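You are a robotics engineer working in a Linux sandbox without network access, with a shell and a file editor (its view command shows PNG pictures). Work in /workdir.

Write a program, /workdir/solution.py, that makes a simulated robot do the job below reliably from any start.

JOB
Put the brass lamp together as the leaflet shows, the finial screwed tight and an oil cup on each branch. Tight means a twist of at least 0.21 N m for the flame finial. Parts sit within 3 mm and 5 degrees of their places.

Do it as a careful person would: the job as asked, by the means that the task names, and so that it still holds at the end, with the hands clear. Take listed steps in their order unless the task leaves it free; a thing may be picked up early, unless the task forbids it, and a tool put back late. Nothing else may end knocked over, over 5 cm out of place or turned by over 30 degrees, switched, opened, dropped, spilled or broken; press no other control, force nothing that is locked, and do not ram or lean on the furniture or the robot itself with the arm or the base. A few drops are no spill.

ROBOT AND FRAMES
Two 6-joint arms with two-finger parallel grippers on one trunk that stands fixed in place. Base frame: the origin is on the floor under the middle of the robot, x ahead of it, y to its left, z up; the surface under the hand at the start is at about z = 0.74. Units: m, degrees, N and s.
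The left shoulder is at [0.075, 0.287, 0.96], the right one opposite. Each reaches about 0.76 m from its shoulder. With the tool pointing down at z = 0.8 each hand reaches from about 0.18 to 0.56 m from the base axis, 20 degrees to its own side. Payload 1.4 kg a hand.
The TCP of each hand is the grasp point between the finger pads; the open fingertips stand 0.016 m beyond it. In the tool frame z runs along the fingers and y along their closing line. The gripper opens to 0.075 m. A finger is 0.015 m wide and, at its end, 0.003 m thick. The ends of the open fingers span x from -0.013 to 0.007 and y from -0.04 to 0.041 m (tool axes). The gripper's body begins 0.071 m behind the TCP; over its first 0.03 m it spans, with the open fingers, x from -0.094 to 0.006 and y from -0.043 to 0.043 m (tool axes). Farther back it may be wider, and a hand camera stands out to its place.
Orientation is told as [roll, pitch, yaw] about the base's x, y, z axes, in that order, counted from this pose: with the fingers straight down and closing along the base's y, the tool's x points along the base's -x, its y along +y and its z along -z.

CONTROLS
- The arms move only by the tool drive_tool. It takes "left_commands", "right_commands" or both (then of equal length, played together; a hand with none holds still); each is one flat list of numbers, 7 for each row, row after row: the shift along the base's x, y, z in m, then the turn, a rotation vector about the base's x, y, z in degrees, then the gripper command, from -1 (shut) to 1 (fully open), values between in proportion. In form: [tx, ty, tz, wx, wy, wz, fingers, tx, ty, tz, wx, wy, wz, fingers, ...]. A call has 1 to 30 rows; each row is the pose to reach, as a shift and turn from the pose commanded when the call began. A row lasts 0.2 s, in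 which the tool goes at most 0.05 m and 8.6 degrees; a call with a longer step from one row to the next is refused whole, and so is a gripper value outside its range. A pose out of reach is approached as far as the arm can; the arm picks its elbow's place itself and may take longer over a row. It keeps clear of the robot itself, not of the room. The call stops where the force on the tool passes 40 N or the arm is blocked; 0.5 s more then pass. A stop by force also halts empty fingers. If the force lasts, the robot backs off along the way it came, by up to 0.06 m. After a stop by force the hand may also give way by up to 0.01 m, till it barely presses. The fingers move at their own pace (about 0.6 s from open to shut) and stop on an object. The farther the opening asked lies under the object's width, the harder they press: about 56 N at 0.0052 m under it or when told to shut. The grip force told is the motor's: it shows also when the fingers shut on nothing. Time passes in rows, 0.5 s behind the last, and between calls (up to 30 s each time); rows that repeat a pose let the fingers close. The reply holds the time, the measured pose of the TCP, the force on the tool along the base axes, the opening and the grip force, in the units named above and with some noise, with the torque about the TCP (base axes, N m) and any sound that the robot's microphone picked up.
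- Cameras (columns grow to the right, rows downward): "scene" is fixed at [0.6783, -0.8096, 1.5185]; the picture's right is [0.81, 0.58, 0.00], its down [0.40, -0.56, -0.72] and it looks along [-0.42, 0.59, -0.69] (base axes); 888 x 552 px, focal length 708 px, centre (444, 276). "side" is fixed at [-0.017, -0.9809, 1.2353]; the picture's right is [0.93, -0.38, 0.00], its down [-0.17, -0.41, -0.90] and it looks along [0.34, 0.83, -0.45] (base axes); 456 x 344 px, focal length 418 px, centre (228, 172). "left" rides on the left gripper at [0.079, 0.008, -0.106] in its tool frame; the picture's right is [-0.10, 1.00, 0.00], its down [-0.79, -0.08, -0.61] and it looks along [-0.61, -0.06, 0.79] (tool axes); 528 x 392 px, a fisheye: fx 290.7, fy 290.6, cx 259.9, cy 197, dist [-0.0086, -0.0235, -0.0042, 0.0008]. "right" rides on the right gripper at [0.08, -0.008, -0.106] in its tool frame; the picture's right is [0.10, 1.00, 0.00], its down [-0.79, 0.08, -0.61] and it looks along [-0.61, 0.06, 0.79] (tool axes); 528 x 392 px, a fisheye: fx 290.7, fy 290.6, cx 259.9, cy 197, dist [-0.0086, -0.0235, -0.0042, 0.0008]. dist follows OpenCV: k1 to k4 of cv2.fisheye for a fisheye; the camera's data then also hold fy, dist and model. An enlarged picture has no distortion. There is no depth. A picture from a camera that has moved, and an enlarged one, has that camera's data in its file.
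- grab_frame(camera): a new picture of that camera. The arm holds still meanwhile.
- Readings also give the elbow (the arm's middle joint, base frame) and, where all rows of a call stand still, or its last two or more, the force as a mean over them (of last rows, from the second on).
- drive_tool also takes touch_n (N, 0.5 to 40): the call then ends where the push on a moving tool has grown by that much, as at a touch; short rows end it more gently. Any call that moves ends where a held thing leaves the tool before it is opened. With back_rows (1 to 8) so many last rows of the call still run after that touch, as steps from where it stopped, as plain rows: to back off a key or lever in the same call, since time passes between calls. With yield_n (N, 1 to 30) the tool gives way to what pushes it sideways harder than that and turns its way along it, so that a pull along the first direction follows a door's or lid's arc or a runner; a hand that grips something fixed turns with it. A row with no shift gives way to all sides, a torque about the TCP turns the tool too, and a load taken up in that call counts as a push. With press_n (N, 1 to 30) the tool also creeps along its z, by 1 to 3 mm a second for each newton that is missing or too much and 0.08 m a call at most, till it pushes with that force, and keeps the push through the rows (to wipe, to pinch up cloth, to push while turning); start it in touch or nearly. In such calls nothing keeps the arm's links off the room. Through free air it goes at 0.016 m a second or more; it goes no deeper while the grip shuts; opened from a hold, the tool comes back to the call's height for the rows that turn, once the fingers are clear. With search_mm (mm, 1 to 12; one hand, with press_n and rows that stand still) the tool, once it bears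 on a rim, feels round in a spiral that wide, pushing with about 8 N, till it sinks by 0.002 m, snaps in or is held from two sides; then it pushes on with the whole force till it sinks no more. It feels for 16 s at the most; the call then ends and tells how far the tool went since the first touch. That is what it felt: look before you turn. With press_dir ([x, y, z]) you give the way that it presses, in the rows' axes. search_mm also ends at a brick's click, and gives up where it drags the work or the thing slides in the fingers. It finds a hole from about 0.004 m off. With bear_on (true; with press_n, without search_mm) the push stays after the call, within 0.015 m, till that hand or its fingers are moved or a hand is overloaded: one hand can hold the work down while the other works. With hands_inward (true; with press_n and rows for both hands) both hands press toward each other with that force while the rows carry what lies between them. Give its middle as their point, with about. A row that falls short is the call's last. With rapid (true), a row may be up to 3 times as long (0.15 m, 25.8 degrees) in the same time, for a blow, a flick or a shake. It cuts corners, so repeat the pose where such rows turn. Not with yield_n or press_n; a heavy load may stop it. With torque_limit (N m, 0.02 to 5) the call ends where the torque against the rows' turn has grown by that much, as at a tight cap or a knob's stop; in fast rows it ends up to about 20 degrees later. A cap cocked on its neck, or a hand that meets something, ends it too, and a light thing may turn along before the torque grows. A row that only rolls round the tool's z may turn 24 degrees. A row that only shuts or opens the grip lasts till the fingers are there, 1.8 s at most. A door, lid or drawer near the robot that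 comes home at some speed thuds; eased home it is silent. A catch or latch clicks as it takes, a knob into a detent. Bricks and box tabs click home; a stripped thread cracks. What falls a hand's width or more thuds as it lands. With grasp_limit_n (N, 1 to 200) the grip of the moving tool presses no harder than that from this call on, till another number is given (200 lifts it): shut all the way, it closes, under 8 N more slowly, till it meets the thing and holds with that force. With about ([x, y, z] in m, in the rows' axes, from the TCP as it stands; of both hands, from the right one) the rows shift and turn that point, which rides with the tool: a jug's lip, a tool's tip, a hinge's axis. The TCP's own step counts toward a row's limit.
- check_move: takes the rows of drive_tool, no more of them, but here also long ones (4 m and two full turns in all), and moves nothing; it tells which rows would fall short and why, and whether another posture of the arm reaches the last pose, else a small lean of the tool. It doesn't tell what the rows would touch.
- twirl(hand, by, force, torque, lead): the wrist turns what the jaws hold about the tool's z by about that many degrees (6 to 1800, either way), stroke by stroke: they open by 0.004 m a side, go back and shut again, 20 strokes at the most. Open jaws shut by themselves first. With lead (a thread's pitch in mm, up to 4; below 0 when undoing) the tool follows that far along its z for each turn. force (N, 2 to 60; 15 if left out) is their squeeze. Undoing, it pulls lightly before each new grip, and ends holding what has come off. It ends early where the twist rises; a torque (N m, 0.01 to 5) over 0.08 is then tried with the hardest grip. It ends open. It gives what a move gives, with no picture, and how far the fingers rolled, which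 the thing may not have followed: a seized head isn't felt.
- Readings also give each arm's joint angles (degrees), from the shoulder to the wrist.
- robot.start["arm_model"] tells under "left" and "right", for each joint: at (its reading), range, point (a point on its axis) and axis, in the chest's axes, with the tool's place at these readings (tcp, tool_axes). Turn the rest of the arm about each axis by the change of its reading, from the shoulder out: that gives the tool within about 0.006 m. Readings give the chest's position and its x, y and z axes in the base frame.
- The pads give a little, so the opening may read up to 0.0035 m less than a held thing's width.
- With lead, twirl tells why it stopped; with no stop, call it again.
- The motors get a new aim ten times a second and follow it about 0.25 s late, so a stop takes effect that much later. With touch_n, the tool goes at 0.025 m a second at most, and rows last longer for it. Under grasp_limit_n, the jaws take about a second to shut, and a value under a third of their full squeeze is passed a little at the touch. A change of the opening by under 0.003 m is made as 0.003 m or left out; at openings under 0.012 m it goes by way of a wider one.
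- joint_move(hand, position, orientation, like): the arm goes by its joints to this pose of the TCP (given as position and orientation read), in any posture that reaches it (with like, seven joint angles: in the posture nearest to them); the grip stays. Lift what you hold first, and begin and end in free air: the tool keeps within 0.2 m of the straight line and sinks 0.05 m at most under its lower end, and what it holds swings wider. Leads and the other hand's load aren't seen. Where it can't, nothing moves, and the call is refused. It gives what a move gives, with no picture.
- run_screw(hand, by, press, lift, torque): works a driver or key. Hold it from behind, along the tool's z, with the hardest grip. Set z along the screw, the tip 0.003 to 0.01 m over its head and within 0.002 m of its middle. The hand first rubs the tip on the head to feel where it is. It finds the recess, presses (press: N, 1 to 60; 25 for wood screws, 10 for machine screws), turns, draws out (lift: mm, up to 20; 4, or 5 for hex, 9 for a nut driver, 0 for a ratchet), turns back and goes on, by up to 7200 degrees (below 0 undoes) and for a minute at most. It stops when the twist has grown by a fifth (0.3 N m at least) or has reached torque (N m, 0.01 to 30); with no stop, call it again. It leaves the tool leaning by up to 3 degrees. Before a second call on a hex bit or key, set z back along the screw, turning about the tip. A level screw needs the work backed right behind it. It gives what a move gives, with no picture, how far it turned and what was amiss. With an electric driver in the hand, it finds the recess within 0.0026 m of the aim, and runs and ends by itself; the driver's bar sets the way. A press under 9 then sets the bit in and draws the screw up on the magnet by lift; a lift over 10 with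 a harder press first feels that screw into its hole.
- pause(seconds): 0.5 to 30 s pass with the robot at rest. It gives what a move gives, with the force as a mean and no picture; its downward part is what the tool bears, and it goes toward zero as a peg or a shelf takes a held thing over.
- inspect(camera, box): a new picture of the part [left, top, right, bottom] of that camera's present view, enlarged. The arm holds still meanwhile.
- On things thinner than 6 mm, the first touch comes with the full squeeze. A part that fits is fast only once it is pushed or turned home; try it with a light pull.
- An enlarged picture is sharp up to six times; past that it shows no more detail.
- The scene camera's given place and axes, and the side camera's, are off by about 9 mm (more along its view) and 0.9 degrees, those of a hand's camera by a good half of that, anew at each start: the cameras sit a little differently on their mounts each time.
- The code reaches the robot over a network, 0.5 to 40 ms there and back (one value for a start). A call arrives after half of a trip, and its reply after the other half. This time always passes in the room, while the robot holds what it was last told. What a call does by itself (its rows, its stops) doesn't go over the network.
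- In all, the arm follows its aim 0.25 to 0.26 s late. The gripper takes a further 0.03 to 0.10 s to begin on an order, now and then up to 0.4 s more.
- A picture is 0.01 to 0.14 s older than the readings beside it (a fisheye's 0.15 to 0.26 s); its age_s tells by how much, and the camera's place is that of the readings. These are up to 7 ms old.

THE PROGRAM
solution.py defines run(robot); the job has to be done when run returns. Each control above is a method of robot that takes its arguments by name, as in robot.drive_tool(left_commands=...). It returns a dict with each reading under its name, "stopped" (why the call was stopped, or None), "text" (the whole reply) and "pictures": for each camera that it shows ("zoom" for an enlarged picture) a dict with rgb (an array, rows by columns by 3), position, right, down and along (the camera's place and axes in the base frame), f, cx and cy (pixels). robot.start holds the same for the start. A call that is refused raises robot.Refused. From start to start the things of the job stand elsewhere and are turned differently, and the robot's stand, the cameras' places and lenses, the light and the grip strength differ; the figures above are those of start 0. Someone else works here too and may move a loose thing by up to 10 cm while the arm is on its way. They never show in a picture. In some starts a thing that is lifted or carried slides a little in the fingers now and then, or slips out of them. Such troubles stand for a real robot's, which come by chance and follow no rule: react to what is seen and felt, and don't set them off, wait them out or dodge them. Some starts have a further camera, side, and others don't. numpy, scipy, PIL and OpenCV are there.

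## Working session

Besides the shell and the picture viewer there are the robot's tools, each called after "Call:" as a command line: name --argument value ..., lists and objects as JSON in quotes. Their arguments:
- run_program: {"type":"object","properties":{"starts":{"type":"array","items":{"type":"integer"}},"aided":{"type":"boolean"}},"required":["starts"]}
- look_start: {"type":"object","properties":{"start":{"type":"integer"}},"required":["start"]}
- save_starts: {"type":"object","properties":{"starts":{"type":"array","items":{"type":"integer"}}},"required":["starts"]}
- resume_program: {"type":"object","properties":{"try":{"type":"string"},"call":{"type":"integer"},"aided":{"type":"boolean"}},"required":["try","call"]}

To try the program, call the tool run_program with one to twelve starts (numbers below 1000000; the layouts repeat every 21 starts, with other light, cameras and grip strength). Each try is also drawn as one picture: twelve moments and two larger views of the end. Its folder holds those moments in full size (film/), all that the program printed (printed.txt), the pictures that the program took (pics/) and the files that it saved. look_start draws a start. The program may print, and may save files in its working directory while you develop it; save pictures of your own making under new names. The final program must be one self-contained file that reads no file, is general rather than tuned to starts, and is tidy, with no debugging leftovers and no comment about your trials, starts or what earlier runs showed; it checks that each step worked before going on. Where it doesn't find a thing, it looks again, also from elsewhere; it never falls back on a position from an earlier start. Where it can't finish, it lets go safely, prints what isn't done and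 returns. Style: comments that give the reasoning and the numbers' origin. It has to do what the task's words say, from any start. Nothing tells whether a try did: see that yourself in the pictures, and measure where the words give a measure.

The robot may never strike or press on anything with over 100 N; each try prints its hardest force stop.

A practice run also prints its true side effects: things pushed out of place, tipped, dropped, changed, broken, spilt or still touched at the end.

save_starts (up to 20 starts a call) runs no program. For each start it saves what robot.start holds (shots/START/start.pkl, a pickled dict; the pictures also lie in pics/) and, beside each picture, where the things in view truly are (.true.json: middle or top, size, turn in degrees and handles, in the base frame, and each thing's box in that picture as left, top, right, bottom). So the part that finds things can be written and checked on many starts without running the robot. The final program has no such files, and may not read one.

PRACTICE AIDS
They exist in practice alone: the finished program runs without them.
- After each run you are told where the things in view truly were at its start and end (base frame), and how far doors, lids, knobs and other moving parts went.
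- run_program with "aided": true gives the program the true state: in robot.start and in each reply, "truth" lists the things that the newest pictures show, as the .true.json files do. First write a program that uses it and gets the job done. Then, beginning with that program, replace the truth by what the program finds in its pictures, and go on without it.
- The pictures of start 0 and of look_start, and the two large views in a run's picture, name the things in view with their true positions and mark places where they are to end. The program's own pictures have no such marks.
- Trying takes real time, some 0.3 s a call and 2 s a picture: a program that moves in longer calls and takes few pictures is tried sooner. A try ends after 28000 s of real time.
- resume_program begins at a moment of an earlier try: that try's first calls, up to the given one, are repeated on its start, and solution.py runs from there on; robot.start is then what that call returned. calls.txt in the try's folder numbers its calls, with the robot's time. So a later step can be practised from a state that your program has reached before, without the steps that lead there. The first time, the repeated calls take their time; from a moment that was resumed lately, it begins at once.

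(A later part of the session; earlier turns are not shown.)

```bash
cd /workdir; cat src/moves.py
```

```text
from plan import *


# --- Looking -------------------------------------------------------------------------------------------------

def park(bench, arm):
    if norm(difference(arm.T, arm.home)[:3]) > 0.03:
        travel(bench, arm, arm.home)


def glance(bench, camera, thing, need=0.6):
    """Measure a thing in an enlarged picture: true if it is there, false if not, None if it is out of sight."""
    reach = 3 * np.sqrt(np.trace(bench.belief.spread(thing.frame, bench.cameras[camera], thing.centre)[:3, :3]))
    return bench.measure(bench.snap(camera, thing.centre, thing.shape.radius + 0.008 + reach), thing, need=need)


def face(bench, arm, at, subjects, worker=None, poses=(), unlike=()):
    """Put the hand where its camera sees the subjects (things, with the shapes to look for) round a point.

    Beside a working arm it looks across that arm's own view, as things will be at the first of the poses
    which that arm is to take, and keeps clear of all of them. unlike: lines of sight to keep away from."""
    azimuth, dip, distance = (a.ravel() for a in np.meshgrid(np.arange(-180, 180, 12), (5, 20, 35, 50, 65),
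                                                             (0.22, 0.27, 0.33, 0.42)))
    # The point is put 14 degrees off the fingers' direction: well above the fingertips in the picture.
    R, sight = tilted(azimuth, 76 - dip), tilted(azimuth, 90 - dip)[..., 2]
    T = pose(R, at - sight * distance[:, None] - R @ arm.camera.local[:3, 3])
    bound, space = strain(arm, T) + 5 * distance + np.abs(dip - 28) / 60, Space(bench, arm)
    bound += sum(6 * np.exp(-angle(sight, other) / 25) for other in unlike)
    if worker:
        centres, radii = worker.balls(worker.reach(np.array([worker.T, *poses]))[0])
        space.other = np.vstack(centres), np.tile(radii, len(centres))
        now, worker.T = worker.T, poses[0]
        bound += 2 * (unit(sight * [1, 1, 0]) @ unit((at - worker.camera.T[:3, 3]) * [1, 1, 0])) ** 2
    targets = [(shape, thing.T, None, bench.screen(arm.camera, thing, arms=[worker] * bool(worker))) for thing, shape in subjects]
    if worker:
        worker.T = now

    def surcharge(batch):
        cost = np.where(space.clearance(arm.reach(T[batch])[0], arm.width) > 0.022, 0, np.inf)
        for k in np.flatnonzero(cost == 0):
            for target in targets:
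                trace = Trace(arm.lens, T[batch[k]] @ arm.camera.local, *target)
                cost[k] += 2.5 * (1 - trace.draw() * trace.share) ** 2
        return cost

    for _ in range(3):
        place = cheapest(bound, surcharge)[1]
        if place is None:
            break
        log('face', arm.side, azimuth[place], dip[place], distance[place])  # DEV
        try:
            return travel(bench, arm, T[place])
        except Trouble:
            bound += 3 * (norm(T[:, :3, 3] - T[place][:3, 3]) < 0.08)


def whole(*things):
    return [(thing, thing.shape) for thing in things]


def compare(bench, subjects, cameras):
    """Measure things in the same pictures, where the errors of cameras and arms cancel.

    Gives, for each camera and thing, whether it was found (1), missed (-1) or out of sight (0)."""
    middles = np.array([apply(thing.T, shape.centre) for thing, shape in subjects])
    at = middles.mean(0)
    radius = max(norm(middle - at) + shape.radius for middle, (_, shape) in zip(middles, subjects))
    found = []
    for camera in cameras:
        view = bench.snap(camera, at, radius + 0.003)
        found.append([{True: 1, False: -1, None: 0}[bench.measure(view, *subject)] for subject in subjects])
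    return np.array(found)


def sight_lamp(bench, camera):
    """Whether a camera finds the lamp: where it should be, or else up to 0.1 m off, since it stands loose."""
    foot, = bench.fitted('foot')
    marks = [foot, *bench.fitted('bowl'), *bench.fitted('dish')]
    found = [glance(bench, camera, thing) for thing in marks]
    if False in found and True not in found:
        before = bench.belief.cov.copy()
        foot.frame.loosen(resting(0.035, 0))
        found = [glance(bench, camera, thing, 0.7) for thing in marks]
        log('LAMP MOVED', camera, found, foot.T[:3, 3] * 100)  # DEV
        if True not in found:
            bench.belief.cov = before
    return True in found


def watch_lamp(bench):
    """Make sure that nobody has moved the lamp: its thin rod alone could be mistaken for something behind it."""
    foot, = bench.fitted('foot')
    before = foot.T
    if glance(bench, 'scene', foot) is False:
        sight_lamp(bench, 'scene')
    if norm((foot.T - before)[:3, 3]) > 0.012:
        raise Trouble('the lamp has been moved')


# --- Taking a part and putting it down -----------------------------------------------------------------------

SLIDING = doubt(0.0005, 1)      # how far a part commonly creeps in the fingers on its way


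def close_on(arm, thing, G, pad):
    """Shut the fingers on a thing, which they centre between them."""
    arm.grip(0.0, 200)
    off = apply(inv(arm.T), apply(thing.T @ G, pad))[1]
    thing.frame.put(shifted(thing.T, -off * arm.T[:3, 1]), doubt(0, 0), arm)
    arm.held, arm.pad, arm.span = thing, pad, max(arm.width, 0.001)
    arm.slipped(doubt([0.0015, 0.0008, 0.0015], [2.5, 4, 2.5], arm.T[:3, :3]))


def lift_off(bench, arm):
    """Raise the held part straight up till it is clear of the rod or of any peg. False if it does not come.

    Each step aims 0.012 m over where the hand is, so it pulls with about 6 N: too little to lift the lamp."""
    thing, foot = arm.held, bench.fitted('foot')[0].T
    place = apply(inv(foot), thing.T[:3, 3])
    clear = arm.T[2, 3] + (ROD - place[2] if thing.kind in LEVELS and norm(place[:2]) < 0.015 else -1)
    goal, stalls = max(clear + 0.009, arm.T[2, 3] + (0.017 if thing.kind in PEGS else 0.007)), 0
    with suppress(Trouble):     # the arm may get no higher
        while stalls < 2 and arm.T[2, 3] < goal:
            before, up = arm.T[2, 3], shifted(arm.T, 0.012 * UP)
            arm.follow([*shifted(up, circle(0.002, 0, 8)[:8 * stalls]), up], 0.006, free=False)
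            stalls = stalls + 1 if arm.T[2, 3] < before + 0.005 else 0
            log('   lift', (arm.T[2, 3] - before) * 1000, (goal - arm.T[2, 3]) * 1000, arm.force)  # DEV
    return stalls < 2 and arm.T[2, 3] > clear


def abandon(arm):
    """Count the hand as empty. What it held has to be found anew."""
    arm.held.frame.put(arm.held.T, doubt(0.01, 10))
    arm.held.lost, arm.held = True, None


def take(bench, arm, thing, k):
    """Take the thing off the table with its grip number k, and measure how it sits in the fingers."""
    grips = Grips.of(thing.kind)
    G, width, pad = grips.T[k], grips.width[k], grips.pad[k]
    thing.failures.append((arm, G))
    on_lamp = thing.centre[2] > TABLE + 0.04
    thing.origin = thing.origin if on_lamp else thing.T
    park(bench, bench.other(arm))
    arm.grip(grips.opening[k])
    travel(bench, arm, standoff(thing.T @ G, 0.05))
    for by, within in ((0.012, 0.003), (0.0, 0.001)):
        thing.frame.loosen(resting(0.0005, 0 if thing.kind in ROUND else 0.5))
        if not glance(bench, arm.side, thing):
            thing.lost, thing.refuted = True, thing.T
            raise Trouble(f'the {thing.kind} is not where it was')
        arm.settle(standoff(thing.T @ G, by), within)
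    log('before close', difference(arm.T, thing.T @ G) * 1000)  # DEV
    if norm(difference(arm.T, thing.T @ G)[:3]) > 0.005:
        raise Trouble(f'the fingers do not get round the {thing.kind}')
    DEV.width = width  # DEV
    close_on(arm, thing, G, pad)
    log('closed', arm.width * 1000, width * 1000)  # DEV
    if not 0.45 * width - 0.002 < arm.width < width + 0.006:
        abandon(arm)
        let_go(bench, arm)
        raise Trouble(f'the fingers missed the {thing.kind}')
    if on_lamp and not lift_off(bench, arm):
        abandon(arm)
        let_go(bench, arm)
        raise Trouble(f'the {thing.kind} is stuck on the lamp')
    thing.fitting, raised = None, shifted(arm.T, 0.012 * UP)
    arm.follow([raised, standoff(raised, 0.04)], 0.01)
    if not glance(bench, arm.side, thing):
        raise Trouble(f'the {thing.kind} is not in the fingers as it should be')
    log('in hand', arm.width * 1000, difference(thing.frame.local, inv(G)) * [1e3, 1e3, 1e3, 57, 57, 57])  # DEV


def let_go(bench, arm, spare=SPARES[0]):
    """Open the fingers as far as there is room, and draw them away."""
    space = Space(bench, arm)
    widths = opened(arm.width, np.linspace(spare, 0.003, 4))
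    gap = space.clearance(np.tile(arm.q, (4, 1)), widths, floor=0.005)
    arm.held = None
    arm.relax()
    arm.grip(widths[np.argmax(np.minimum(gap, 0.002))])
    withdraw(bench, arm)


def put_down(bench, arm, poses, extra=0.0):
    """Set the held thing down in the best of the poses; if it is held too badly for those, where it came from."""
    thing, extra = arm.held, np.append(extra + np.zeros(len(poses)), np.max(extra) + 3)
    poses = np.vstack([poses, thing.origin[None]])
    try:
        spot = poses[best_seat(bench, arm, Spots(poses, extra, drop=0.007))]
    except Trouble:     # the hand would meet the table first, so the part has to fall a little way
        spot = poses[best_seat(bench, arm, Spots(poses, extra, drop=0.04))]
    centres, radii = hand_balls(spot @ inv(thing.frame.local), opened(arm.width))
    raised = shifted(spot, max(TABLE - 0.004 - (centres[:, 2] - radii).min(), 0) * UP)
    log('put down', thing.kind, spot[:3, 3] * 100, heading(spot[:3, 0]), spot[2, :3])  # DEV
    park(bench, bench.other(arm))
    travel(bench, arm, standoff(raised @ inv(thing.frame.local), 0.045))
    arm.slipped(SLIDING)
    glance(bench, arm.side, thing)
    arm.follow([shifted(raised, 0.012 * UP) @ inv(thing.frame.local)])
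    # The table is felt: the arm's height is known to a millimetre or two only.
    with suppress(Trouble):
        for height in (0.004, -0.001, -0.006, -0.01):
            arm.follow([shifted(raised, height * UP) @ inv(thing.frame.local)], 0.003, free=False)
            log('   down', height * 1000, difference(thing.T, raised) * 1000, arm.force)  # DEV
            if thing.T[2, 3] - raised[2, 3] > height + 0.0045:
                break
    cov = resting(0.003, 0 if thing.kind in ROUND else 4) + TEETER * (thing.kind in LYING)
    thing.frame.put(shifted(spot, (thing.T - spot)[:3, 3] * [1, 1, 0]), cov)
    thing.fitting = None
    let_go(bench, arm)
    thing.lost = not glance(bench, arm.side, thing)


PRONG = FINGER_BALLS[FINGER_BALLS[:, 2] > -0.02] * [1, 0, 1, 2]     # balls that fill the end of the shut fingers


def riser(thing):
    """A function that tells how far the shut fingers have to rise from their poses, to lie on top of the part."""
    skin, cell = thing.skin(), 0.0025
    corner = skin[:, :2].min(0) - 5 * cell
    i, j = np.rint((skin[:, :2] - corner) / cell).astype(int).T
    heights = np.zeros((j.max() + 6, i.max() + 6))
    np.maximum.at(heights, (j, i), skin[:, 2])

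    def rise(T):
        centres = apply(T, PRONG[:, :3])
        return np.maximum(sample(heights, (centres[..., :2] - corner) / cell) - centres[..., 2] + PRONG[:, 3], 0).max(-1)

    return rise


def pushed(thing, T, strokes):
    """Where the middle of a part ends up when the shut fingers make a stroke, from each of the poses.

    Wherever they meet, the part gives way as things do on a rough table: along the push, turning by its lever."""
    tree, P = cKDTree(thing.skin() - thing.centre), pose(p=np.tile(thing.centre, (len(T), 1)))
    spread, each = (tree.data[:, :2] ** 2).sum(1).mean(), np.arange(len(T))
    for done in np.linspace(0, 1, int(norm(strokes).max() / 0.002)):
        centres = apply(shifted(T, done * strokes), PRONG[:, :3])
        apart, nearest = tree.query((centres - P[:, None, :3, 3]) @ P[:, :3, :3], distance_upper_bound=0.01)
        k = (apart - PRONG[:, 3]).argmin(1)
        touch = apply(P, tree.data[nearest[each, k] % tree.n, None])[:, 0]
        normal, lever_arm = unit(touch - centres[each, k]) * [1, 1, 0], (touch - P[:, :3, 3]) * [1, 1, 0]
        push = normal + 0.6 * unit(strokes)      # with the friction of the finger
        spin = np.cross(lever_arm, push) / spread
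        given = ((push + np.cross(spin, lever_arm)) * unit(normal)).sum(1)
        by = np.clip(PRONG[k, 3] - apart[each, k], 0, 0.003) * (given > 0) / np.maximum(given * norm(normal), 0.3)
        P = pose(rot(spin * by[:, None]) @ P[:, :3, :3], P[:, :3, 3] + push * by[:, None])
    return P[:, :3, 3]


def remoteness(points):
    return np.min([norm((points - shoulder)[..., :2]) for shoulder in SHOULDER.values()], 0)


def rake_stroke(bench, arm, thing, way, length, ignore):
    """The arm's best stroke to take a part so far that way, or some of it: its cost, first pose and shift."""
    grid, rise, stroke = np.arange(-0.06, 0.06, 0.004), riser(thing), (length + 0.02) * way
    azimuth = heading(thing.centre - SHOULDER[arm.side])
    if angle(-way, turn(UP, azimuth)[:, 0]) > 105:      # a finger that is pushed tip first digs into the table
        return np.inf, None, None
    tips = np.array([(x, y, 0) for x in grid for y in grid]) + [*thing.centre[:2], TABLE + 0.004]
    tips = tips[cKDTree(thing.skin()[:, :2]).query(tips[:, :2])[0] < 0.03]
    R = np.array([tilted(azimuth + aside, tilt) @ turn(UP, roll)
                  for aside in (-15, 0, 15) for tilt in (35, 44, 51, 57, 61) for roll in (-90, -70, 70, 90)])
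    T = pose(R, tips[:, None] - R @ [0, 0, 0.016]).reshape(-1, 4, 4)
    T = T[np.isfinite(strain(arm, T))]
    # Most promising is a finger that comes down beside the part, has much of it to climb, and draws through its middle.
    start = rise(T)
    hook = np.max([rise(shifted(T, s * way)) for s in (0.006, 0.012, 0.018, 0.024)], 0) - start
    askew = np.abs((apply(T, [0, 0, 0.016]) - thing.centre) @ np.cross(UP, way))
    cost = (start / 0.01 + np.where(hook > 0.002, np.exp(-hook / 0.004), np.inf) + askew / 0.06
            + thing.failed(arm, inv(thing.T) @ T) + sum(strain(arm, shifted(T, by)) for by in (0, 0.035 * UP, stroke)) / 4)
    best = np.argsort(cost)[:min(np.isfinite(cost).sum(), 1500)]
    if not len(best):
        return np.inf, None, None
    best = best[::len(best) // 400 + 1]
    # The hand lies low, so things far behind its fingers can cut the stroke short.
    T, cost, shares = T[best], cost[best], np.array([0, 0.35, 0.55, 0.75, 1])
    q = arm.reach(np.array([shifted(T[:, None], np.outer(shares, stroke) + height * UP) for height in (0, 0.04)]))[0]
    gap = Space(bench, arm, [thing, *ignore], other=False).clearance(q, 0.0, floor=0.008).min(0)
    strokes = np.outer((shares * (np.minimum.accumulate(gap, 1) > 0.003)).max(1), stroke)
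    best = np.argsort(cost + 5 * np.exp(-norm(strokes) / 0.02))[:60]
    # The finger may come down 2.5 mm off to any side, and the soft arm lets it climb as much.
    tries = shifted(T[best, None], circle(0.0025, 0, 4)).reshape(-1, 4, 4)
    ends = pushed(thing, shifted(tries, np.outer(rise(tries) + 0.0025, UP)), np.repeat(strokes[best], 4, 0)).reshape(-1, 4, 3)
< truncated lines 288-291 >
...st = cost[best] + np.where((missed < 0.9) & strokes[best].any(1), 5 * missed, np.inf)
    k = cost.argmin()
    log('      stroke', arm.side, cost[k], missed[k], strokes[best[k]] * 1000, len(ignore))  # DEV
    return cost[k], T[best[k]], strokes[best[k]] - max(along[k].max() - length, 0) * way


def best_rake(bench, thing, ignore=()):
    """The cost, arm, first pose and stroke to draw a part down a free lane, to where it is better to take."""
    others = np.vstack([other.skin() for other in bench.things if other not in (thing, *ignore)])
    skin, others = thing.skin()[::10, :2], cKDTree(others[others[:, 2] < TABLE + 0.03, :2])
    lengths, lanes, best = np.arange(0, 0.165, 0.01), [], (np.inf, None, None, None)
    for way in circle(1, 0, 24):
        shifts = np.outer(lengths, way)
        room, far = others.query(skin + shifts[:, None, :2])[0].min(1), remoteness(thing.centre + shifts)
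        free = np.flatnonzero((np.minimum.accumulate(room) > min(0.012, room[0] - 0.002)) & (far < max(far[0] - 0.015, 0.62)))
        toll = 8 * lengths + 10 * np.maximum(far - 0.6, 0)
        ends = [(Way(bench, thing, Spots(there[None], ignore=ignore), there, 6, 200).cost / 3 + toll[k], lengths[k])
                for k in free[free > 1][::-4] for there in [shifted(thing.T, shifts[k])]]
        lanes += [(*min(ends), way)] if ends else []
    for worth, length, way in sorted(lanes, key=lambda lane: lane[0]):
        for arm in bench.arms * bool(worth + 0.8 < best[0]):
            cost, *plan = rake_stroke(bench, arm, thing, way, min(length, 0.06), ignore)
            best = min(best, (worth + cost, arm, *plan), key=lambda option: option[0])
    return best


def rake(bench, thing, arm, T, stroke):
    """Draw a part nearer that no grip can reach. With the camera turned to the side the hand can lie lower,
    and the tip of the shut fingers then gets 0.06 m farther than a pinch does."""
    log('RAKE', thing.kind, arm.side, T[:3, 3] * 100, T[2, :3], stroke * 1000, 'from', thing.centre * 100, remoteness(thing.centre) * 1000)  # DEV
    hold = inv(thing.T) @ T
    thing.failures.append((arm, hold))
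    park(bench, bench.other(arm))
    arm.grip(0.0)
    travel(bench, arm, shifted(T, 0.05 * UP - 0.02 * unit((T[:3, 3] - SHOULDER[arm.side]) * [1, 1, 0])))
    thing.lost = True
    if glance(bench, arm.side, thing):
        T = shifted(T, (thing.T @ hold - T)[:3, 3] * [1, 1, 0])
        arm.settle(shifted(T, 0.035 * UP), 0.002, 2)
        arm.follow([shifted(T, -0.003 * UP)], 0.005, free=False)
        log('   raking', difference(arm.T, T) * 1000, arm.force)  # DEV
        arm.follow([shifted(T, stroke - 0.003 * UP)], 0.005, free=False)
        log('   raked', difference(arm.T, T) * 1000, arm.force)  # DEV
        arm.follow([shifted(arm.T, 0.04 * UP)], 0.008, free=False)
        thing.frame.put(shifted(thing.T, 0.7 * stroke), resting(0.015, 30))


# --- Fitting a part ------------------------------------------------------------------------------------------

class Fitting:
    """A held part on its way down to its seat."""

    def __init__(self, bench, arm, seats):
        j = best_seat(bench, arm, seats)
        self.bench, self.arm, self.thing, self.seats = bench, arm, arm.held, seats
        self.holder, self.place, self.depth = seats.holders[j], seats.places[j], seats.depth
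        self.kind, self.aside = self.thing.kind, np.zeros(3)
        self.threads = self.kind in STACK[:-1]      # whether it goes down the rod
        self.below = self.holder if self.kind in PEGS else bench.fitted(STACK[STACK.index(self.kind) - 1])[0]
        self.subjects = [*whole(self.thing), (self.holder, self.holder.shape if self.kind in PEGS else SHAPE['tip'])]
        if self.kind == 'finial':   # little of the rod shows over the bead
            self.subjects.insert(0, *whole(self.below))
        self.cameras = [arm.side, bench.other(arm).side]
        self.thing.fitting = self

    def hand(self, height):
        """The tool's pose with the part so high above its seat."""
        return shifted(self.holder.T @ shifted(self.place, height * UP) @ inv(self.thing.frame.local), self.aside)

    def off(self):
        return difference(self.thing.T, self.holder.T @ self.place)

    def look(self):
        """Measure the part against its seat. If no camera finds both, the hands may not be where they seem."""
        bench, mine = self.bench, np.array([thing is self.thing for thing, _ in self.subjects])
        for again in (False, True):
            found = compare(bench, self.subjects, self.cameras)
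            if min(found[:, mine].min(), found[:, ~mine].max(1).min()) < 1:
                found = np.vstack([found, compare(bench, self.subjects, ['scene'])])
            part, seat = found[:, mine].max(1), found[:, ~mine].max(1)
            if np.minimum(part, seat).max() == 1 or again and found.min() == 0 and part.any() and seat.any():
                break
            if again:
                raise Trouble(f'the {self.kind} and its seat are not both to be seen')
            log('NO PAIR', found.ravel())  # DEV
            for arm in bench.arms:
                arm.mistrust(0.03)
                arm.loosen(9 * PLAY)
        log('off', self.off() * [1e3, 1e3, 1e3, 57, 57, 57], 'sd', np.sqrt(np.diag(self.bench.belief.spread(self.thing.frame, self.holder.frame, self.thing.T[:3, 3]))) * [1e4, 1e4, 1e4, 570, 570, 570])  # DEV

    def approach(self):
        bench, arm, low = self.bench, self.arm, self.hand(self.depth * (self.kind == 'finial'))
        travel(bench, arm, self.hand(self.depth + 0.02))
        mouth = apply(self.holder.T @ self.place, [0, 0, self.depth * (self.kind != 'branch')])
        face(bench, bench.other(arm), mouth, self.subjects + whole(self.below) * self.threads, arm,
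             [self.hand(self.depth + 0.003), swung(low, arm.pad, self.seats.swing(low, arm.pad))])
        watch_lamp(bench)
        self.take_bearings(SLIDING)

    def take_bearings(self, sliding):
        """The rod looks much the same at any height, so the cameras first find the part that is on it."""
        self.arm.slipped(sliding)
        if self.threads:
            compare(self.bench, whole(self.below), self.cameras)
        self.look()

    def line_up(self):
        """Hold the part 3 mm over the mouth, till fresh pictures show it there; false if it stays well off.

        Each move of the arm scatters by about 0.6 mm, so it is no use asking for much less."""
        arm, self.aside = self.arm, np.zeros(3)
        for _ in range(4):
            above = self.off()[2] - self.depth
            if norm(self.off()[:2]) > max(above, 0.003):    # on the straight way it might catch on its seat's side
                log('   over the top', self.off() * 1000)  # DEV
                arm.follow([shifted(arm.T, max(0.014 - above, 0) * UP), self.hand(self.depth + 0.014)], free=False)
            arm.settle(self.hand(self.depth + 0.003), 0.001)
            arm.slipped(SLIDING / 9)
            self.look()
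            if norm(self.off()[:2]) < 0.0012 and self.off()[2] < self.depth + 0.005:
                break
        return norm(self.off()[:2]) < 0.003

    def sink(self, height, stir=0.0):
        """Aim the part at a height above its seat, rubbing it round a circle of radius stir on the way."""
        round_trip = shifted(self.hand(height), circle(stir, 0, 10)[[*range(10), 0]]) if stir else []
        self.arm.follow([*round_trip, self.hand(height)], 0.01 if stir else 0.002, free=False)
        log('   sink', height * 1000, stir * 1000, self.off() * [1e3, 1e3, 1e3, 57, 57, 57], self.arm.force)  # DEV

    def work_down(self, height, stirs=(0.002, 0.0035, 0.0035)):
        """Take the part down to that height, feeling for the way where it catches; false if it stays caught.

        It is never aimed more than 7 mm under where it is, so the soft arm presses with 3 or 4 N at most."""
        left = list(stirs)
        while self.off()[2] > height + 0.0015:
            before = self.off()[2]
            aim = max(before - 0.007, height - 0.003)
            self.sink(aim)
            while self.off()[2] > max(before - 0.003, height + 0.0015):
                if not left:
                    return False
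                self.sink(aim, left.pop(0))
        return True

    def enter(self):
        """Get the part well on its way: on the rod, past the step where the thread ends, 14 mm down. The
        finial drops 3.5 mm before it meets the thread, and there it stands by itself."""
        way_in = {'branch': 0.008, 'cup': 0.006, 'finial': 0.003}.get(self.kind, 0.02)
        for _ in range(4):
            if self.line_up() and self.work_down(max(self.depth - way_in, 0.001)):
                if self.threads:
                    return
                self.arm.slipped(SLIDING)       # on so short a way, the part may only have given in the fingers
                self.look()
                if self.off()[2] < self.depth - way_in / 2 and norm(self.off()[:2]) < 0.002 + 0.001 * (self.kind in PEGS):
                    return
                log('NOT IN', self.kind, self.off() * 1000)  # DEV
            if not lift_off(self.bench, self.arm):      # what is held fast has found its way in after all
                return
            for arm in self.bench.arms:
                arm.loosen(4 * PLAY)
            self.take_bearings(9 * SLIDING)
        raise Trouble(f'the {self.kind} does not go on')

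    def lower(self):
        """Let a part down the rod as far as the hand can go. Before the rod's tip meets the palm, the hand
        swings down round its pinch, in a grip so light that the part stays upright."""
        arm, space = self.arm, Space(self.bench, self.arm)
        swing, done = self.seats.swing(self.hand(0), arm.pad), 0.0

        def go(height, degrees):
            T = swung(self.hand(height), arm.pad, degrees)
            q, room = arm.reach(T)
            if room < 1 or space.clearance(q, arm.width) < 0.001:
                return False
            arm.follow([T], 0.008, free=False)
            error = difference(arm.T, T)
            log('   lowered', height * 1000, degrees, error * 1000, arm.force)  # DEV
            self.aside += 0.6 * error[:3] * [1, 1, 0]   # where the rod pushes the hand, it gives way
            return error[2] < 0.007 and norm(error[3:]) < 0.05

        for height in np.linspace(self.off()[2], -0.001, int(self.off()[2] / 0.018) + 2)[1:]:
            if swing > 3 and not done and self.seats.swing(self.hand(height - 0.005), arm.pad) > 0 and self.kind != 'ring':
                arm.grip(0.0, 14)
                done = swing
            if not go(height, done):
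                break

    def press(self):
        """Push a branch or a cup home."""
        self.work_down(0.001)
        for beyond in (0.006, 0.014):
            self.sink(-beyond, 0.0015)
            if self.off()[2] < 0.0005:
                break

    def suppose(self, height=0.0, yaw=0.0, more=0.0):
        """Take the part to be at rest so high over its seat. The finial stands on top of its thread."""
        height += (self.depth - 0.0035) * (self.kind == 'finial')
        rest, cov = self.seats.rest(self.holder, shifted(self.place, height * UP) @ pose(turn(UP, yaw)))
        self.thing.frame.put(rest, cov + more, self.holder.frame)

    def confirm(self, thorough=False):
        """Look for the part on its seat, then hanging over it. It ends up fitted, to be taken anew, or lost.

        Brass before brass is full of edges, so among many guesses one may fit by chance in a single picture."""
        thing, wide = self.thing, doubt([0.002, 0.002, 0.005], 8)
        guesses = [(0, 0, 0), (0, 0, wide)]
        if thorough:
            period = SYMMETRY.get(self.kind, 180 * (self.kind == 'finial'))
            guesses += [(0, yaw, wide) for yaw in np.arange(24, period - 10, 24)]
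            guesses += [(-0.005 if self.kind == 'finial' else self.depth - 0.014 * self.threads, 0, wide)]
        for guess in guesses:
            self.suppose(*guess)
            thing.lost = False      # so that it hides what is behind it
            thing.lost = not witnessed(self.bench, thing, self.below, 1 + thorough)
            if not thing.lost:
                thing.fitted = self.seated()
                break
        if not thing.fitted:
            thing.frame.put(thing.T, doubt(0.002, 2))
        elif self.threads:      # it rests on the part below, which tells its place better than pictures do
            T = self.holder.T @ pose(turn(UP, heading(thing.frame.local[:3, 0])), self.place[:3, 3])
            self.bench.belief.learn(thing.frame, self.holder.frame, T, np.linalg.inv(doubt(0.0003, [0.3, 0.3, 99])), np.zeros(6))

    def seated(self):
        """Whether the part is within the 3 mm and 5 degrees of the task. The finial has its thread still to go.

        Some error of sight is allowed for: sideways a part that is down has no play to speak of, and on the
        rod it either slides home or hangs at the end of the thread, 10 mm or more too high."""
        local = self.thing.frame.local
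        room = [0.0045, 0.0045, 0.011 if self.kind == 'finial' else 0.0055 if self.threads else 0.0027]
        log('seated', self.kind, (local[:3, 3] - self.place[:3, 3]) * 1000, angle(local[:3, 2], UP))  # DEV
        return norm((local[:3, 3] - self.place[:3, 3]) / room) < 1 and angle(local[:3, 2], UP) < 5.5

    def release(self):
        """Let go, and see whether the part sits on its seat."""
        self.suppose()
        self.thing.lost = True
        let_go(self.bench, self.arm)
        self.confirm()
        if not self.thing.fitted:
            raise Trouble(f'the {self.kind} is not on its seat')

    def run(self):
        try:
            self.approach()
            self.enter()
        except Trouble:
            log('ENTERING FAILED', self.arm.holds(), self.off() * 1000)  # DEV
            astray = norm(self.off()[:2]) > 0.015 or self.off()[2] > self.depth + 0.01
            if astray or self.arm.holds() and lift_off(self.bench, self.arm):
                raise
        # From here on, a part that leaves the fingers is guided to its seat.
        with suppress(Trouble):
            if self.arm.holds() and self.kind != 'finial':
                self.press() if self.kind in PEGS else self.lower()
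        self.release()


def witnessed(bench, thing, below, votes=1):
    """Whether so many more pictures show a part on the lamp than miss it there. In doubt, the hands look closely."""
    found, near = compare(bench, whole(below, thing), bench.cameras)[:, 1], bench.nearest(thing)
    for arm, doubtful in ((near, range(-3, 2)), (bench.other(near), range(votes))):
        if found.sum() in doubtful:
            face(bench, arm, thing.centre, whole(thing))
            found = np.r_[found, compare(bench, whole(below, thing), [arm.side])[:, 1]]
    log('witnessed', thing.kind, found)  # DEV
    return found.sum() >= votes
```

```bash
cd /workdir; cat src/job.py; sed -n 284,294p src/moves.py
```

```text
from turns import *
from finding import *


# --- The job -------------------------------------------------------------------------------------------------

YAWS = turn(UP, np.arange(0, 360, 15.0))
SOCKETS = pose(turn(UP, np.arange(0, 360, 90.0))) @ pose(p=[0.0185, 0, 0.018])
PIN = [0.06, 0, 0.0217]     # where a cup sits on its branch
TRIES = 12      # at one step, counting those that only make it possible


def seats_for(bench, kind):
    """The free places on the lamp for a part of this kind."""
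    taken = bench.fitted(kind)
    if kind == 'branch':
        places = [T for T in SOCKETS if all(norm(T[:2, 3] - other.frame.local[:2, 3]) > 0.01 for other in taken)]
        return Seats(kind, bench.fitted('ring') * len(places), places)
    if kind == 'cup':
        free = [branch for branch in bench.fitted('branch') if all(cup.frame.parent is not branch.frame for cup in taken)]
        return Seats(kind, [branch for branch in free for _ in YAWS], np.tile(pose(YAWS, PIN), (len(free), 1, 1)))
    return Seats(kind, bench.fitted('foot') * len(YAWS), pose(YAWS, [0, 0, LEVELS[kind]]))


def lamp_to_be(bench, kind):
    """Points of the lamp as it will stand when a part of this kind is due, its branches turned any way."""
    clouds = [np.zeros((0, 3))]
    for earlier in dict.fromkeys(ORDER[:ORDER.index(kind) + (kind in PEGS)]):
        places = pose(p=[0, 0, LEVELS.get(earlier, LEVELS['ring'])])
        if earlier in PEGS:
            places = places @ pose(YAWS) @ SOCKETS[0] @ pose(p=np.multiply(PIN, earlier == 'cup'))
        clouds.append(apply(bench.fitted('foot')[0].T @ places, SHAPE[earlier].skin()[::8]).reshape(-1, 3))
    return np.vstack(clouds)


@contextmanager
def supposing(bench, points=np.zeros((0, 3)), ring=0.0):
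    """Plan as if these points were in the way, too, and the ring were turned by so many degrees."""
    frame = bench.fitted('ring')[0].frame if ring else bench.fitted('foot')[0].frame
    before = bench.clutter, frame.local
    bench.clutter, frame.local = np.vstack([bench.clutter, points]), frame.local @ pose(turn(UP, ring))
    try:
        yield
    finally:
        bench.clutter, frame.local = before


def free_spots(bench, thing, count=10):
    """So many free places on the table near the arms, each with the thing turned and laid in all ways."""
    foot = bench.fitted('foot')[0].T[:3, 3]
    others = np.vstack([bench.clutter] + [t.skin() for t in bench.things if t is not thing])
    room = cKDTree(others[:, :2]).query(PLACES[:, :2])[0] - thing.shape.radius
    margin = -(PLACES[:, :2] @ bench.ground[:, :2].T + bench.ground[:, 2]).max(1) - thing.shape.radius / 2
    far = norm((PLACES[:, None] - np.array(list(SHOULDER.values())))[..., :2])
    cost = (np.exp(-room / 0.02) * 3 + 50 * (room < 0.012) + np.exp((0.15 - norm(PLACES - foot)) / 0.02)
            + np.exp((far.min(1) - 0.52) / 0.04) + np.exp((0.27 - far.min(1)) / 0.03))
    cost += np.exp(-margin / 0.01) + 2 * np.exp(-margin / 0.04)     # a part that slips can fly some centimetres
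    for other in neighbours(bench, thing, np.inf):
        if remoteness(other.centre) > 0.66:     # it has to be raked, and the hand needs the table before it
            lane = other.centre + 0.16 * unit((SHOULDER[bench.nearest(other).side] - other.centre) * [1, 1, 0])
            cost += 3 * (norm(PLACES - lane) < 0.13)
    chosen = []
    for k in range(count):
        handy = (far.max(1) - 0.58, far[:, 0] - 0.5, far[:, 1] - 0.5)[k % 3]     # for both arms, or for one
        chosen.append(PLACES[np.argmin(cost + np.minimum(np.exp(handy / 0.03), 4))])
        cost = cost + 9 * (norm(PLACES - chosen[-1]) < 0.06)
    rests = RESTS[thing.kind][:PUT_WAYS.get(thing.kind, 1)]
    if thing.upset:
        rests = [(up, ON_EDGE[thing.kind]) for up in circle(1, 0, 5)]
    return np.vstack([laid(thing.kind, rest, YAWS[::2], place) for place in chosen for rest in rests])


def shift_part(bench, thing, seats, direct=np.inf):
    """Move a part on the table to where it is better to take for the seats; false if nothing is gained."""
    spots = free_spots(bench, thing, 4 if seats and direct < np.inf else 10)
    onward, upset = np.zeros(len(spots)), thing.upset
    if seats and not upset:
        alike = 12 if thing.kind in ROUND else 1
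        onward = np.repeat([Way(bench, thing, seats, T, FAIR + 2, 120).cost for T in spots[::alike]], alike)
    way = Way(bench, thing, Spots(spots, 2 * onward, drop=0.002))
    log('RELAY', thing.kind, direct, onward.min(), way.cost, way.arm and (way.arm.side, onward[way.seat]))  # DEV
    if not way.arm or onward[way.seat] > direct - 0.8:
        return False
    take(bench, way.arm, thing, way.grip)
    put_down(bench, way.arm, spots, 2 * onward)
    thing.failures.pop()
    thing.lost |= upset     # from its edge it may roll or tip
    return True


def take_stock(bench, wary=False):
    """Find what is lost. A part that has fallen onto something is laid on the bare table, out of its way.

    wary: a part that seems to lie flat against another thing may really lean on it, so it is looked at afresh."""
    find_all(bench)
    for thing in bench.things * wary:
        others = cKDTree(np.vstack([other.skin() for other in bench.things if other is not thing]))
        if thing.kind in ORDER and not thing.fitted and others.query(thing.skin())[0].min() < 0.004:
            thing.lost = True
            hunt(bench, thing, thing.centre)
    for thing in bench.things:
        if thing.propped:
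            thing.propped = False
            shift_part(bench, thing, None)
    find_all(bench)


def neighbours(bench, thing, within=0.13):
    """The loose parts that may be in the hand's way at this one, the nearest first."""
    def apart(other):
        return norm(other.centre - thing.centre) - other.shape.radius

    loose = (t for t in bench.things if t.kind in ORDER and not t.fitted and t is not thing)
    return sorted((t for t in loose if apart(t) < within), key=apart)


def effort(bench, thing, ignore=()):
    return Way(bench, thing, Spots(thing.T[None], ignore=ignore)).cost


def ease(bench, thing):
    """Make a part easier to take: clear a neighbour away if that is what it needs, else rake it nearer."""
    others = neighbours(bench, thing)
    if effort(bench, thing, others) >= min(effort(bench, thing) - 0.5, FAIR + 1):
        cost, *plan = best_rake(bench, thing)
        movable = [t for t in neighbours(bench, thing, 0.25) if cost > 2 * FAIR and effort(bench, t) < np.inf]
        freer, _, T, stroke = best_rake(bench, thing, movable) if movable else (cost, *plan)
        log('EASE', cost, freer, len(movable))  # DEV
        if freer < cost - 1:
            swept = cKDTree(hand_balls(shifted(T, np.outer([0, 0.5, 1], stroke)), 0.0)[0].reshape(-1, 3))
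            if shift_part(bench, min(movable, key=lambda t: swept.query(t.skin())[0].min()), None):
                return
        if cost < np.inf:
            return rake(bench, thing, *plan)
    worst_first = sorted(others, key=lambda t: round(min(effort(bench, thing, [t]), 9)))
    if not any(shift_part(bench, other, None) for other in worst_first):
        raise Trouble(f'the {thing.kind} is out of reach')


def fetch(bench, thing):
    """Bring a part nearer if it would be hard to take once the lamp has grown."""
    for _ in range(8):
        try:
            take_stock(bench)
            with supposing(bench, lamp_to_be(bench, thing.kind)):
                cost = effort(bench, thing, neighbours(bench, thing))
            log('fetch', thing.kind, cost)  # DEV
            if cost < FAIR + 1:
                return
            DEV.save(bench)  # DEV
            if not shift_part(bench, thing, None):
                ease(bench, thing)
        except (Trouble, ValueError, IndexError) as trouble:    # an odd picture or pose can upset the geometry, too
            log('TROUBLE', trouble, '' if isinstance(trouble, Trouble) else __import__('traceback').format_exc())  # DEV
            recover(bench)
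            if isinstance(trouble, Missing):
                return


def ring_turns(bench):
    """Turns of the ring to think of, the smallest first. It is led by a branch, so it needs one."""
    return sorted(range(-160, 181, 20), key=abs) if 0 < len(bench.fitted('branch')) < 4 else [0]


def advance(bench, kind):
    """Take one step toward fitting a part of this kind: fit it, or make that possible."""
    seats, best = seats_for(bench, kind), (np.inf, None, None, 0)
    for degrees in ring_turns(bench):
        toll = 0.5 * bool(degrees) + abs(degrees) / 250
        with supposing(bench, ring=degrees):
            for thing in bench.loose(kind):
                way = Way(bench, thing, seats, limit=best[0] - toll)
                best = (way.cost + toll, thing, way, degrees) if way.arm else best
        if best[0] < toll + 1.6:
            break
    thing, way, degrees = best[1:]
    log('PLAN', kind, best[0], way and (way.arm.side, way.grip, way.seat), degrees)  # DEV
    if way is None or way.cost > FAIR:
        anywhere = seats
        if len(ring_turns(bench)) > 1:
            anywhere = Seats(kind, bench.fitted('ring') * 12, pose(YAWS[::2]) @ SOCKETS[0], ignore=bench.fitted(kind))
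        for other in sorted(bench.loose(kind), key=lambda t: t is not thing):
            if shift_part(bench, other, anywhere, way.cost if way else np.inf):
                return
    if way is None:
        return ease(bench, min(bench.loose(kind), key=lambda t: effort(bench, t, neighbours(bench, t))))
    if degrees:
        return turn_ring(bench, degrees)
    take(bench, way.arm, thing, way.grip)
    try:
        fitting = Fitting(bench, way.arm, seats)
    except Trouble:     # it sits in the fingers otherwise than planned
        return put_down(bench, way.arm, free_spots(bench, thing))
    fitting.run()


def aim_branches(bench):
    """Turn the ring so that all four pins are in reach, as it will not turn once the finial is tight."""
    grips, costs = Grips.of('cup'), []
    plain = np.flatnonzero((grips.cost < 0.3) & (grips.T[:, 2, 2] < -0.65) & (grips.T[:, 2, 0] < 0.3))
    turns = range(-45, 45, 10)
    for degrees in (0, *turns):
        with supposing(bench, lamp_top(bench), degrees):
            spaces, worst = [Space(bench, arm, other=False) for arm in bench.arms], 0
            for branch in bench.fitted('branch'):
                seats, cost = Seats('cup', [branch] * 6, pose(YAWS[:6], PIN)), 9
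                T, pads = seats.poses @ grips.T[plain, None], grips.pad[plain]
                for space in spaces:
                    cost = cheapest(seats.bound(space.arm, T, pads[:, None]),
                                    lambda i, j: seats.surcharge(space, T[i, j], pads[i], 0.047), cost)[0]
                worst = max(worst, cost)
        costs.append(worst + 0.4 * bool(degrees))
        if costs[0] < 0.8:
            break
    log('AIM', np.array(costs))  # DEV
    bench.aimed = True
    turn_ring(bench, (0, *turns)[np.argmin(costs)])


def lamp_top(bench):
    foot = bench.fitted('foot')[0].T
    return np.vstack([apply(foot @ pose(p=[0, 0, LEVELS[kind]]), SHAPE[kind].skin()) for kind in ('bowl', 'bead', 'finial')])


def recover(bench):
    """After a mishap: put down what is held, note what has slipped, and get the hands into the open."""
    for arm in sorted(bench.arms, key=lambda arm: arm.held is None):
        for attempt in range(3):
            with suppress(Trouble):
                arm.relax()
                if arm.holds() and lift_off(bench, arm):
                    put_down(bench, arm, free_spots(bench, arm.held))
                stuck = arm.holds()
                if arm.held:
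                    abandon(arm)
                if stuck or attempt or Space(bench, arm).clearance(arm.q, arm.width) < 0.01:
                    let_go(bench, arm, 0.004)
                park(bench, arm)
                break


def follow_lamp(bench):
    """After a mishap, make sure of where the lamp stands: it is loose, and may have been pushed or turned."""
    foot, = bench.fitted('foot')
    for arm in bench.arms:
        arm.mistrust(0.003)
    foot.frame.loosen(resting(0.004, 0))
    for camera in ('scene', *SIDES):
        if camera in SIDES:
            face(bench, bench.arms[SIDES.index(camera)], foot.centre, whole(foot))
        if sight_lamp(bench, camera):
            break
    for ring in bench.fitted('ring'):
        ring.frame.loosen(resting(0, 5))
        compare(bench, whole(ring, *bench.fitted('branch')), [camera])


def check_lamp(bench):
    """Look the finished lamp over, with the hands clear. A cup that has come off is put on again."""
    for arm in bench.arms:
        park(bench, arm)
    for cup in bench.fitted('cup'):
        for thing in (cup, cup.fitting.holder):
            thing.frame.loosen(doubt(0.0007, 1.5))
        cup.lost = not witnessed(bench, cup, cup.fitting.holder)
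        if cup.lost or not cup.fitting.seated():
            cup.fitted = False
            cup.frame.put(cup.T, doubt(0.002, 2))
            raise Trouble('a cup is not on its seat')
    for arm in bench.arms:
        park(bench, arm)
    bench.checked = True


def steps_left(bench):
    """What is still to do, in the leaflet's order: the name of each step, and how to get on with it."""
    steps = []
    for n, kind in enumerate(ORDER):
        if kind == 'bowl' and not bench.aimed:
            steps.append(('turning the branches into reach', aim_branches))
        if len(bench.fitted(kind)) <= ORDER[:n].count(kind):
            steps.append((f'fitting a {kind}', partial(advance, kind=kind)))
        if kind == 'finial' and not bench.tight:
            steps.append(('tightening the finial', lambda bench: Spanner(bench).run()))
    return steps + [('looking the lamp over', check_lamp)] * (not bench.checked)


def assemble(bench):
    """Work through the steps, putting things right after each mishap, as long as there is headway."""
    for thing in sorted(bench.things, key=lambda thing: remoteness(thing.centre)):
        if bench.fitted('dish'): break  # DEV
        if thing.kind in ORDER:
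            fetch(bench, thing)
    tries = Counter()
    while steps_left(bench):
        left, (name, _) = len(steps_left(bench)), steps_left(bench)[0]
        tries[left] += 1
        if tries[left] > TRIES:
            return
        try:
            DEV.save(bench)  # DEV
            if tries[left] > 1:
                follow_lamp(bench)
            watch_lamp(bench)
            review(bench, Chart(bench, bench.snap('scene')))
            take_stock(bench, wary=tries[left] in (5, 9))
            steps_left(bench)[0][1](bench)
        except (Trouble, ValueError, IndexError) as trouble:    # an odd picture or pose can upset the geometry, too
            log('TROUBLE', trouble, '' if isinstance(trouble, Trouble) else __import__('traceback').format_exc())  # DEV
            print(f'Mishap in {name}: {trouble}.')
            tries[left] += TRIES // 3 * isinstance(trouble, Missing)
            recover(bench)
    best = np.argsort(cost + 5 * np.exp(-norm(strokes) / 0.02))[:60]
    # The finger may come down 2.5 mm off to any side, and the soft arm lets it climb as much.
    tries = shifted(T[best, None], circle(0.0025, 0, 4)).reshape(-1, 4, 4)
    ends = pushed(thing, shifted(tries, np.outer(rise(tries) + 0.0025, UP)), np.repeat(strokes[best], 4, 0)).reshape(-1, 4, 3)
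    # Near the end of the reach, whatever is not drawn nearer may be lost for good.
    along, nearer = (ends - thing.centre) @ way, max(remoteness(thing.centre), 0.68) - remoteness(ends)
    missed = np.exp(-np.minimum(along, nearer) / 0.015).mean(1)
    cost = cost[best] + np.where((missed < 0.9) & strokes[best].any(1), 5 * missed, np.inf)
    k = cost.argmin()
    log('      stroke', arm.side, cost[k], missed[k], strokes[best[k]] * 1000, len(ignore))  # DEV
    return cost[k], T[best[k]], strokes[best[k]] - max(along[k].max() - length, 0) * way
```

```bash
cd /workdir; cat tools/rk4.py; cat tools/dryall.sh; cat tools/sol_fetch.py; cat tools/dry.py
```

```text
"""Closed-loop fetch with the push model as the world (other friction, noise)."""
from dry import *
import moves
rng=np.random.default_rng(1)
def fake_rake(bench,thing,arm,T,stroke):
    thing.failures.append((arm,inv(thing.T)@T))
    T=shifted(T,rng.normal(0,.002,3)*[1,1,0])[None]; T=shifted(T,np.outer(riser(thing)(T)+.002,UP))
    box={}
    real=moves.pose
    def spy(*a,**k): box['P']=real(*a,**k); return box['P']
    moves.pose=spy; pushed(thing,T,stroke[None]); moves.pose=real
    P=box['P'][0]; r0=remoteness(thing.centre)
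    thing.frame.put(P@pose(p=-thing.centre)@thing.T,doubt(.001,1))
    log('RAKE',thing.kind,'%.0f>%.0f'%(r0*1000,remoteness(thing.centre)*1000),arm.side,stroke*1000)
job.rake=fake_rake
for s in map(int,sys.argv[1:]):
    DEV.on=True; DEV.f=open('/workdir/v/dry%d.txt'%s,'w'); DEV.calls=0
    b=dry(s); t0=time.time()
    for thing in sorted(b.things,key=lambda t:remoteness(t.centre)):
        if thing.kind in ORDER: fetch(b,thing)
    out=[]
    for l in open('/workdir/v/dry%d.txt'%s):
        w=l.split()[1:]
        if w[0]=='put': out.append('put(%s %s)'%(w[2][:2],' '.join(l.split('[')[1].split()[:2])))
        elif w[0]=='RAKE': out.append('rake(%s %s)'%(w[1][:2],w[2]))
        elif w[0]=='EASE': out.append('e%s/%s'%(w[1],w[2]))
        elif w[0]=='fetch' and float(w[2])>3.6: out.append('!')
        elif w[0]=='TROUBLE': out.append('['+' '.join(w[1:9])+']')
    print(s,'%ds'%(time.time()-t0),' '.join(out)[:600],flush=True)
#!/bin/bash
cd /workdir/tools; export OMP_NUM_THREADS=1 OPENBLAS_NUM_THREADS=1
echo ${@:-$(seq 0 20)} | xargs -n1 -P2 python3 dry.py > ../v/dall.txt 2>&1; sort -n ../v/dall.txt | uniq | tail -25
import os; os.environ['OMP_NUM_THREADS']=os.environ['OPENBLAS_NUM_THREADS']='1'
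import sys; sys.path.insert(0,'/workdir/src')
from exp import *
cv2.setNumThreads(1)
@guarded
def run(robot):
    DEV.cap=700; DEV.pics=False
    b=setup(robot)
    for thing in sorted(b.things,key=lambda t:remoteness(t.centre)):
        if thing.kind in ORDER: fetch(b,thing)
"""Kinematic dry run: perfect arms, no pictures."""
from sim0 import *
import warnings; warnings.simplefilter("ignore")
import finding, job, exp, dev, moves, turns
from job import *
class Dry:
    Refused=RuntimeError
    def __init__(self,s):
        self.start=pickle.load(open(f'/workdir/shots/{s}/start.pkl','rb')); self.T={a:read_pose(self.start,a) for a in SIDES}; self.w={a:.075 for a in SIDES}; self.n=0
    def check_move(self,**kw): return {}
    def drive_tool(self,**kw):
        self.n+=1; DEV.calls+=1
        for a in SIDES:
            if a+'_commands' in kw:
                r=np.reshape(kw[a+'_commands'],(-1,7))[-1]; self.T[a]=nudged(self.T[a],np.r_[r[:3],np.radians(r[3:6])])
                self.w[a]=(r[6]+1)*.0375 if r[6]>-1 else DEV.width if 'grasp_limit_n' in kw else self.w[a]*(r[6]>-1 or DEV.b.arms[a=='right'].held is not None)
        out={'stopped':None,'text':''}
        for a in SIDES:
            out.update({a+'_position':self.T[a][:3,3],a+'_orientation':Rotation.from_matrix(self.T[a][:3,:3]@DOWN).as_euler('xyz',degrees=True),a+'_grip_width':self.w[a],a+'_contact_force':[0,0,0],a+'_ft_torque':[0,0,0]})
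        return out
Arm.FRICTION=np.zeros(6); Arm.BACKLASH=0; WEIGHT.update({k:0 for k in WEIGHT})
Bench.snap=lambda *a,**k:None
Bench.measure=lambda *a,**k:True
Spanner.run=lambda s:(s.rehearse(),withdraw(s.bench,s.arm),setattr(s.bench,'tight',True),s.finial.frame.put(s.foot.T@s.finial.fitting.place,doubt(.001,1),s.foot.frame))
DEV.save=lambda b:None
def found(b):
    for t in b.lost(): t.lost=False
job.find_all=found; job.review=lambda *a:None; job.Chart=lambda *a:None
def fixtures(s):
    f='/workdir/v/fix%d.pkl'%(s%21)
    return pickle.load(open(f,'rb'))
def dry(s):
    b=DEV.b=Bench(Dry(s))
    for t in truth(s):
        k,T=true_pose(t); b.things.append(Thing(b,k,T,doubt(.001,1))); b.things[-1].fitted=k=='foot'; b.things[-1].lost=False
    v=View(b.robot.start['pictures']['scene']); v.camera=b.cameras['scene']; b.chart=finding.Chart(b,v); b.ground=firm_ground(b,[b.chart])
    for k,T in fixtures(s).items(): b.things.append(Thing(b,k,T,doubt(.001,1))); b.things[-1].lost=False
    for a in b.arms: park(b,a)
    return b
def cheat(b,thing):
    s=seats_for(b,thing.kind); thing.frame.put(s.poses[0],doubt(.001,1),s.holders[0].frame); thing.fitted=True
    for a in b.arms: a.held=None
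if __name__=='__main__':
    for s in map(int,sys.argv[1:]) if sys.argv[1:] else range(21):
        DEV.on=True; DEV.f=open('/workdir/v/dry%d.txt'%s,'w'); DEV.calls=0
        b=dry(s); t0=time.time(); end='ok'
        try: assemble(b); end='ok' if not steps_left(b) else 'LEFT '+steps_left(b)[0][0]
        except Trouble as e: end='FAILED %s'%e
        out=[]
        for l in open('/workdir/v/dry%d.txt'%s):
            w=l.split()[1:]
            if w[0]=='PLAN': out.append(w[1][:2]+w[2][:3]+('@'+w[-1] if w[-1]!='0' else ''))
            elif w[0]=='RELAY': out.append('R(%s %s)'%(w[1][:2],w[3][:3]))
            elif w[0] in('RAKE','FORK'): out.append(w[0].lower())
            elif w[0]=='TROUBLE': out.append('['+' '.join(w[1:6])+']')
        print(s,'%ds'%(time.time()-t0),b.robot.n,end,' '.join(out)[:420],flush=True)
```

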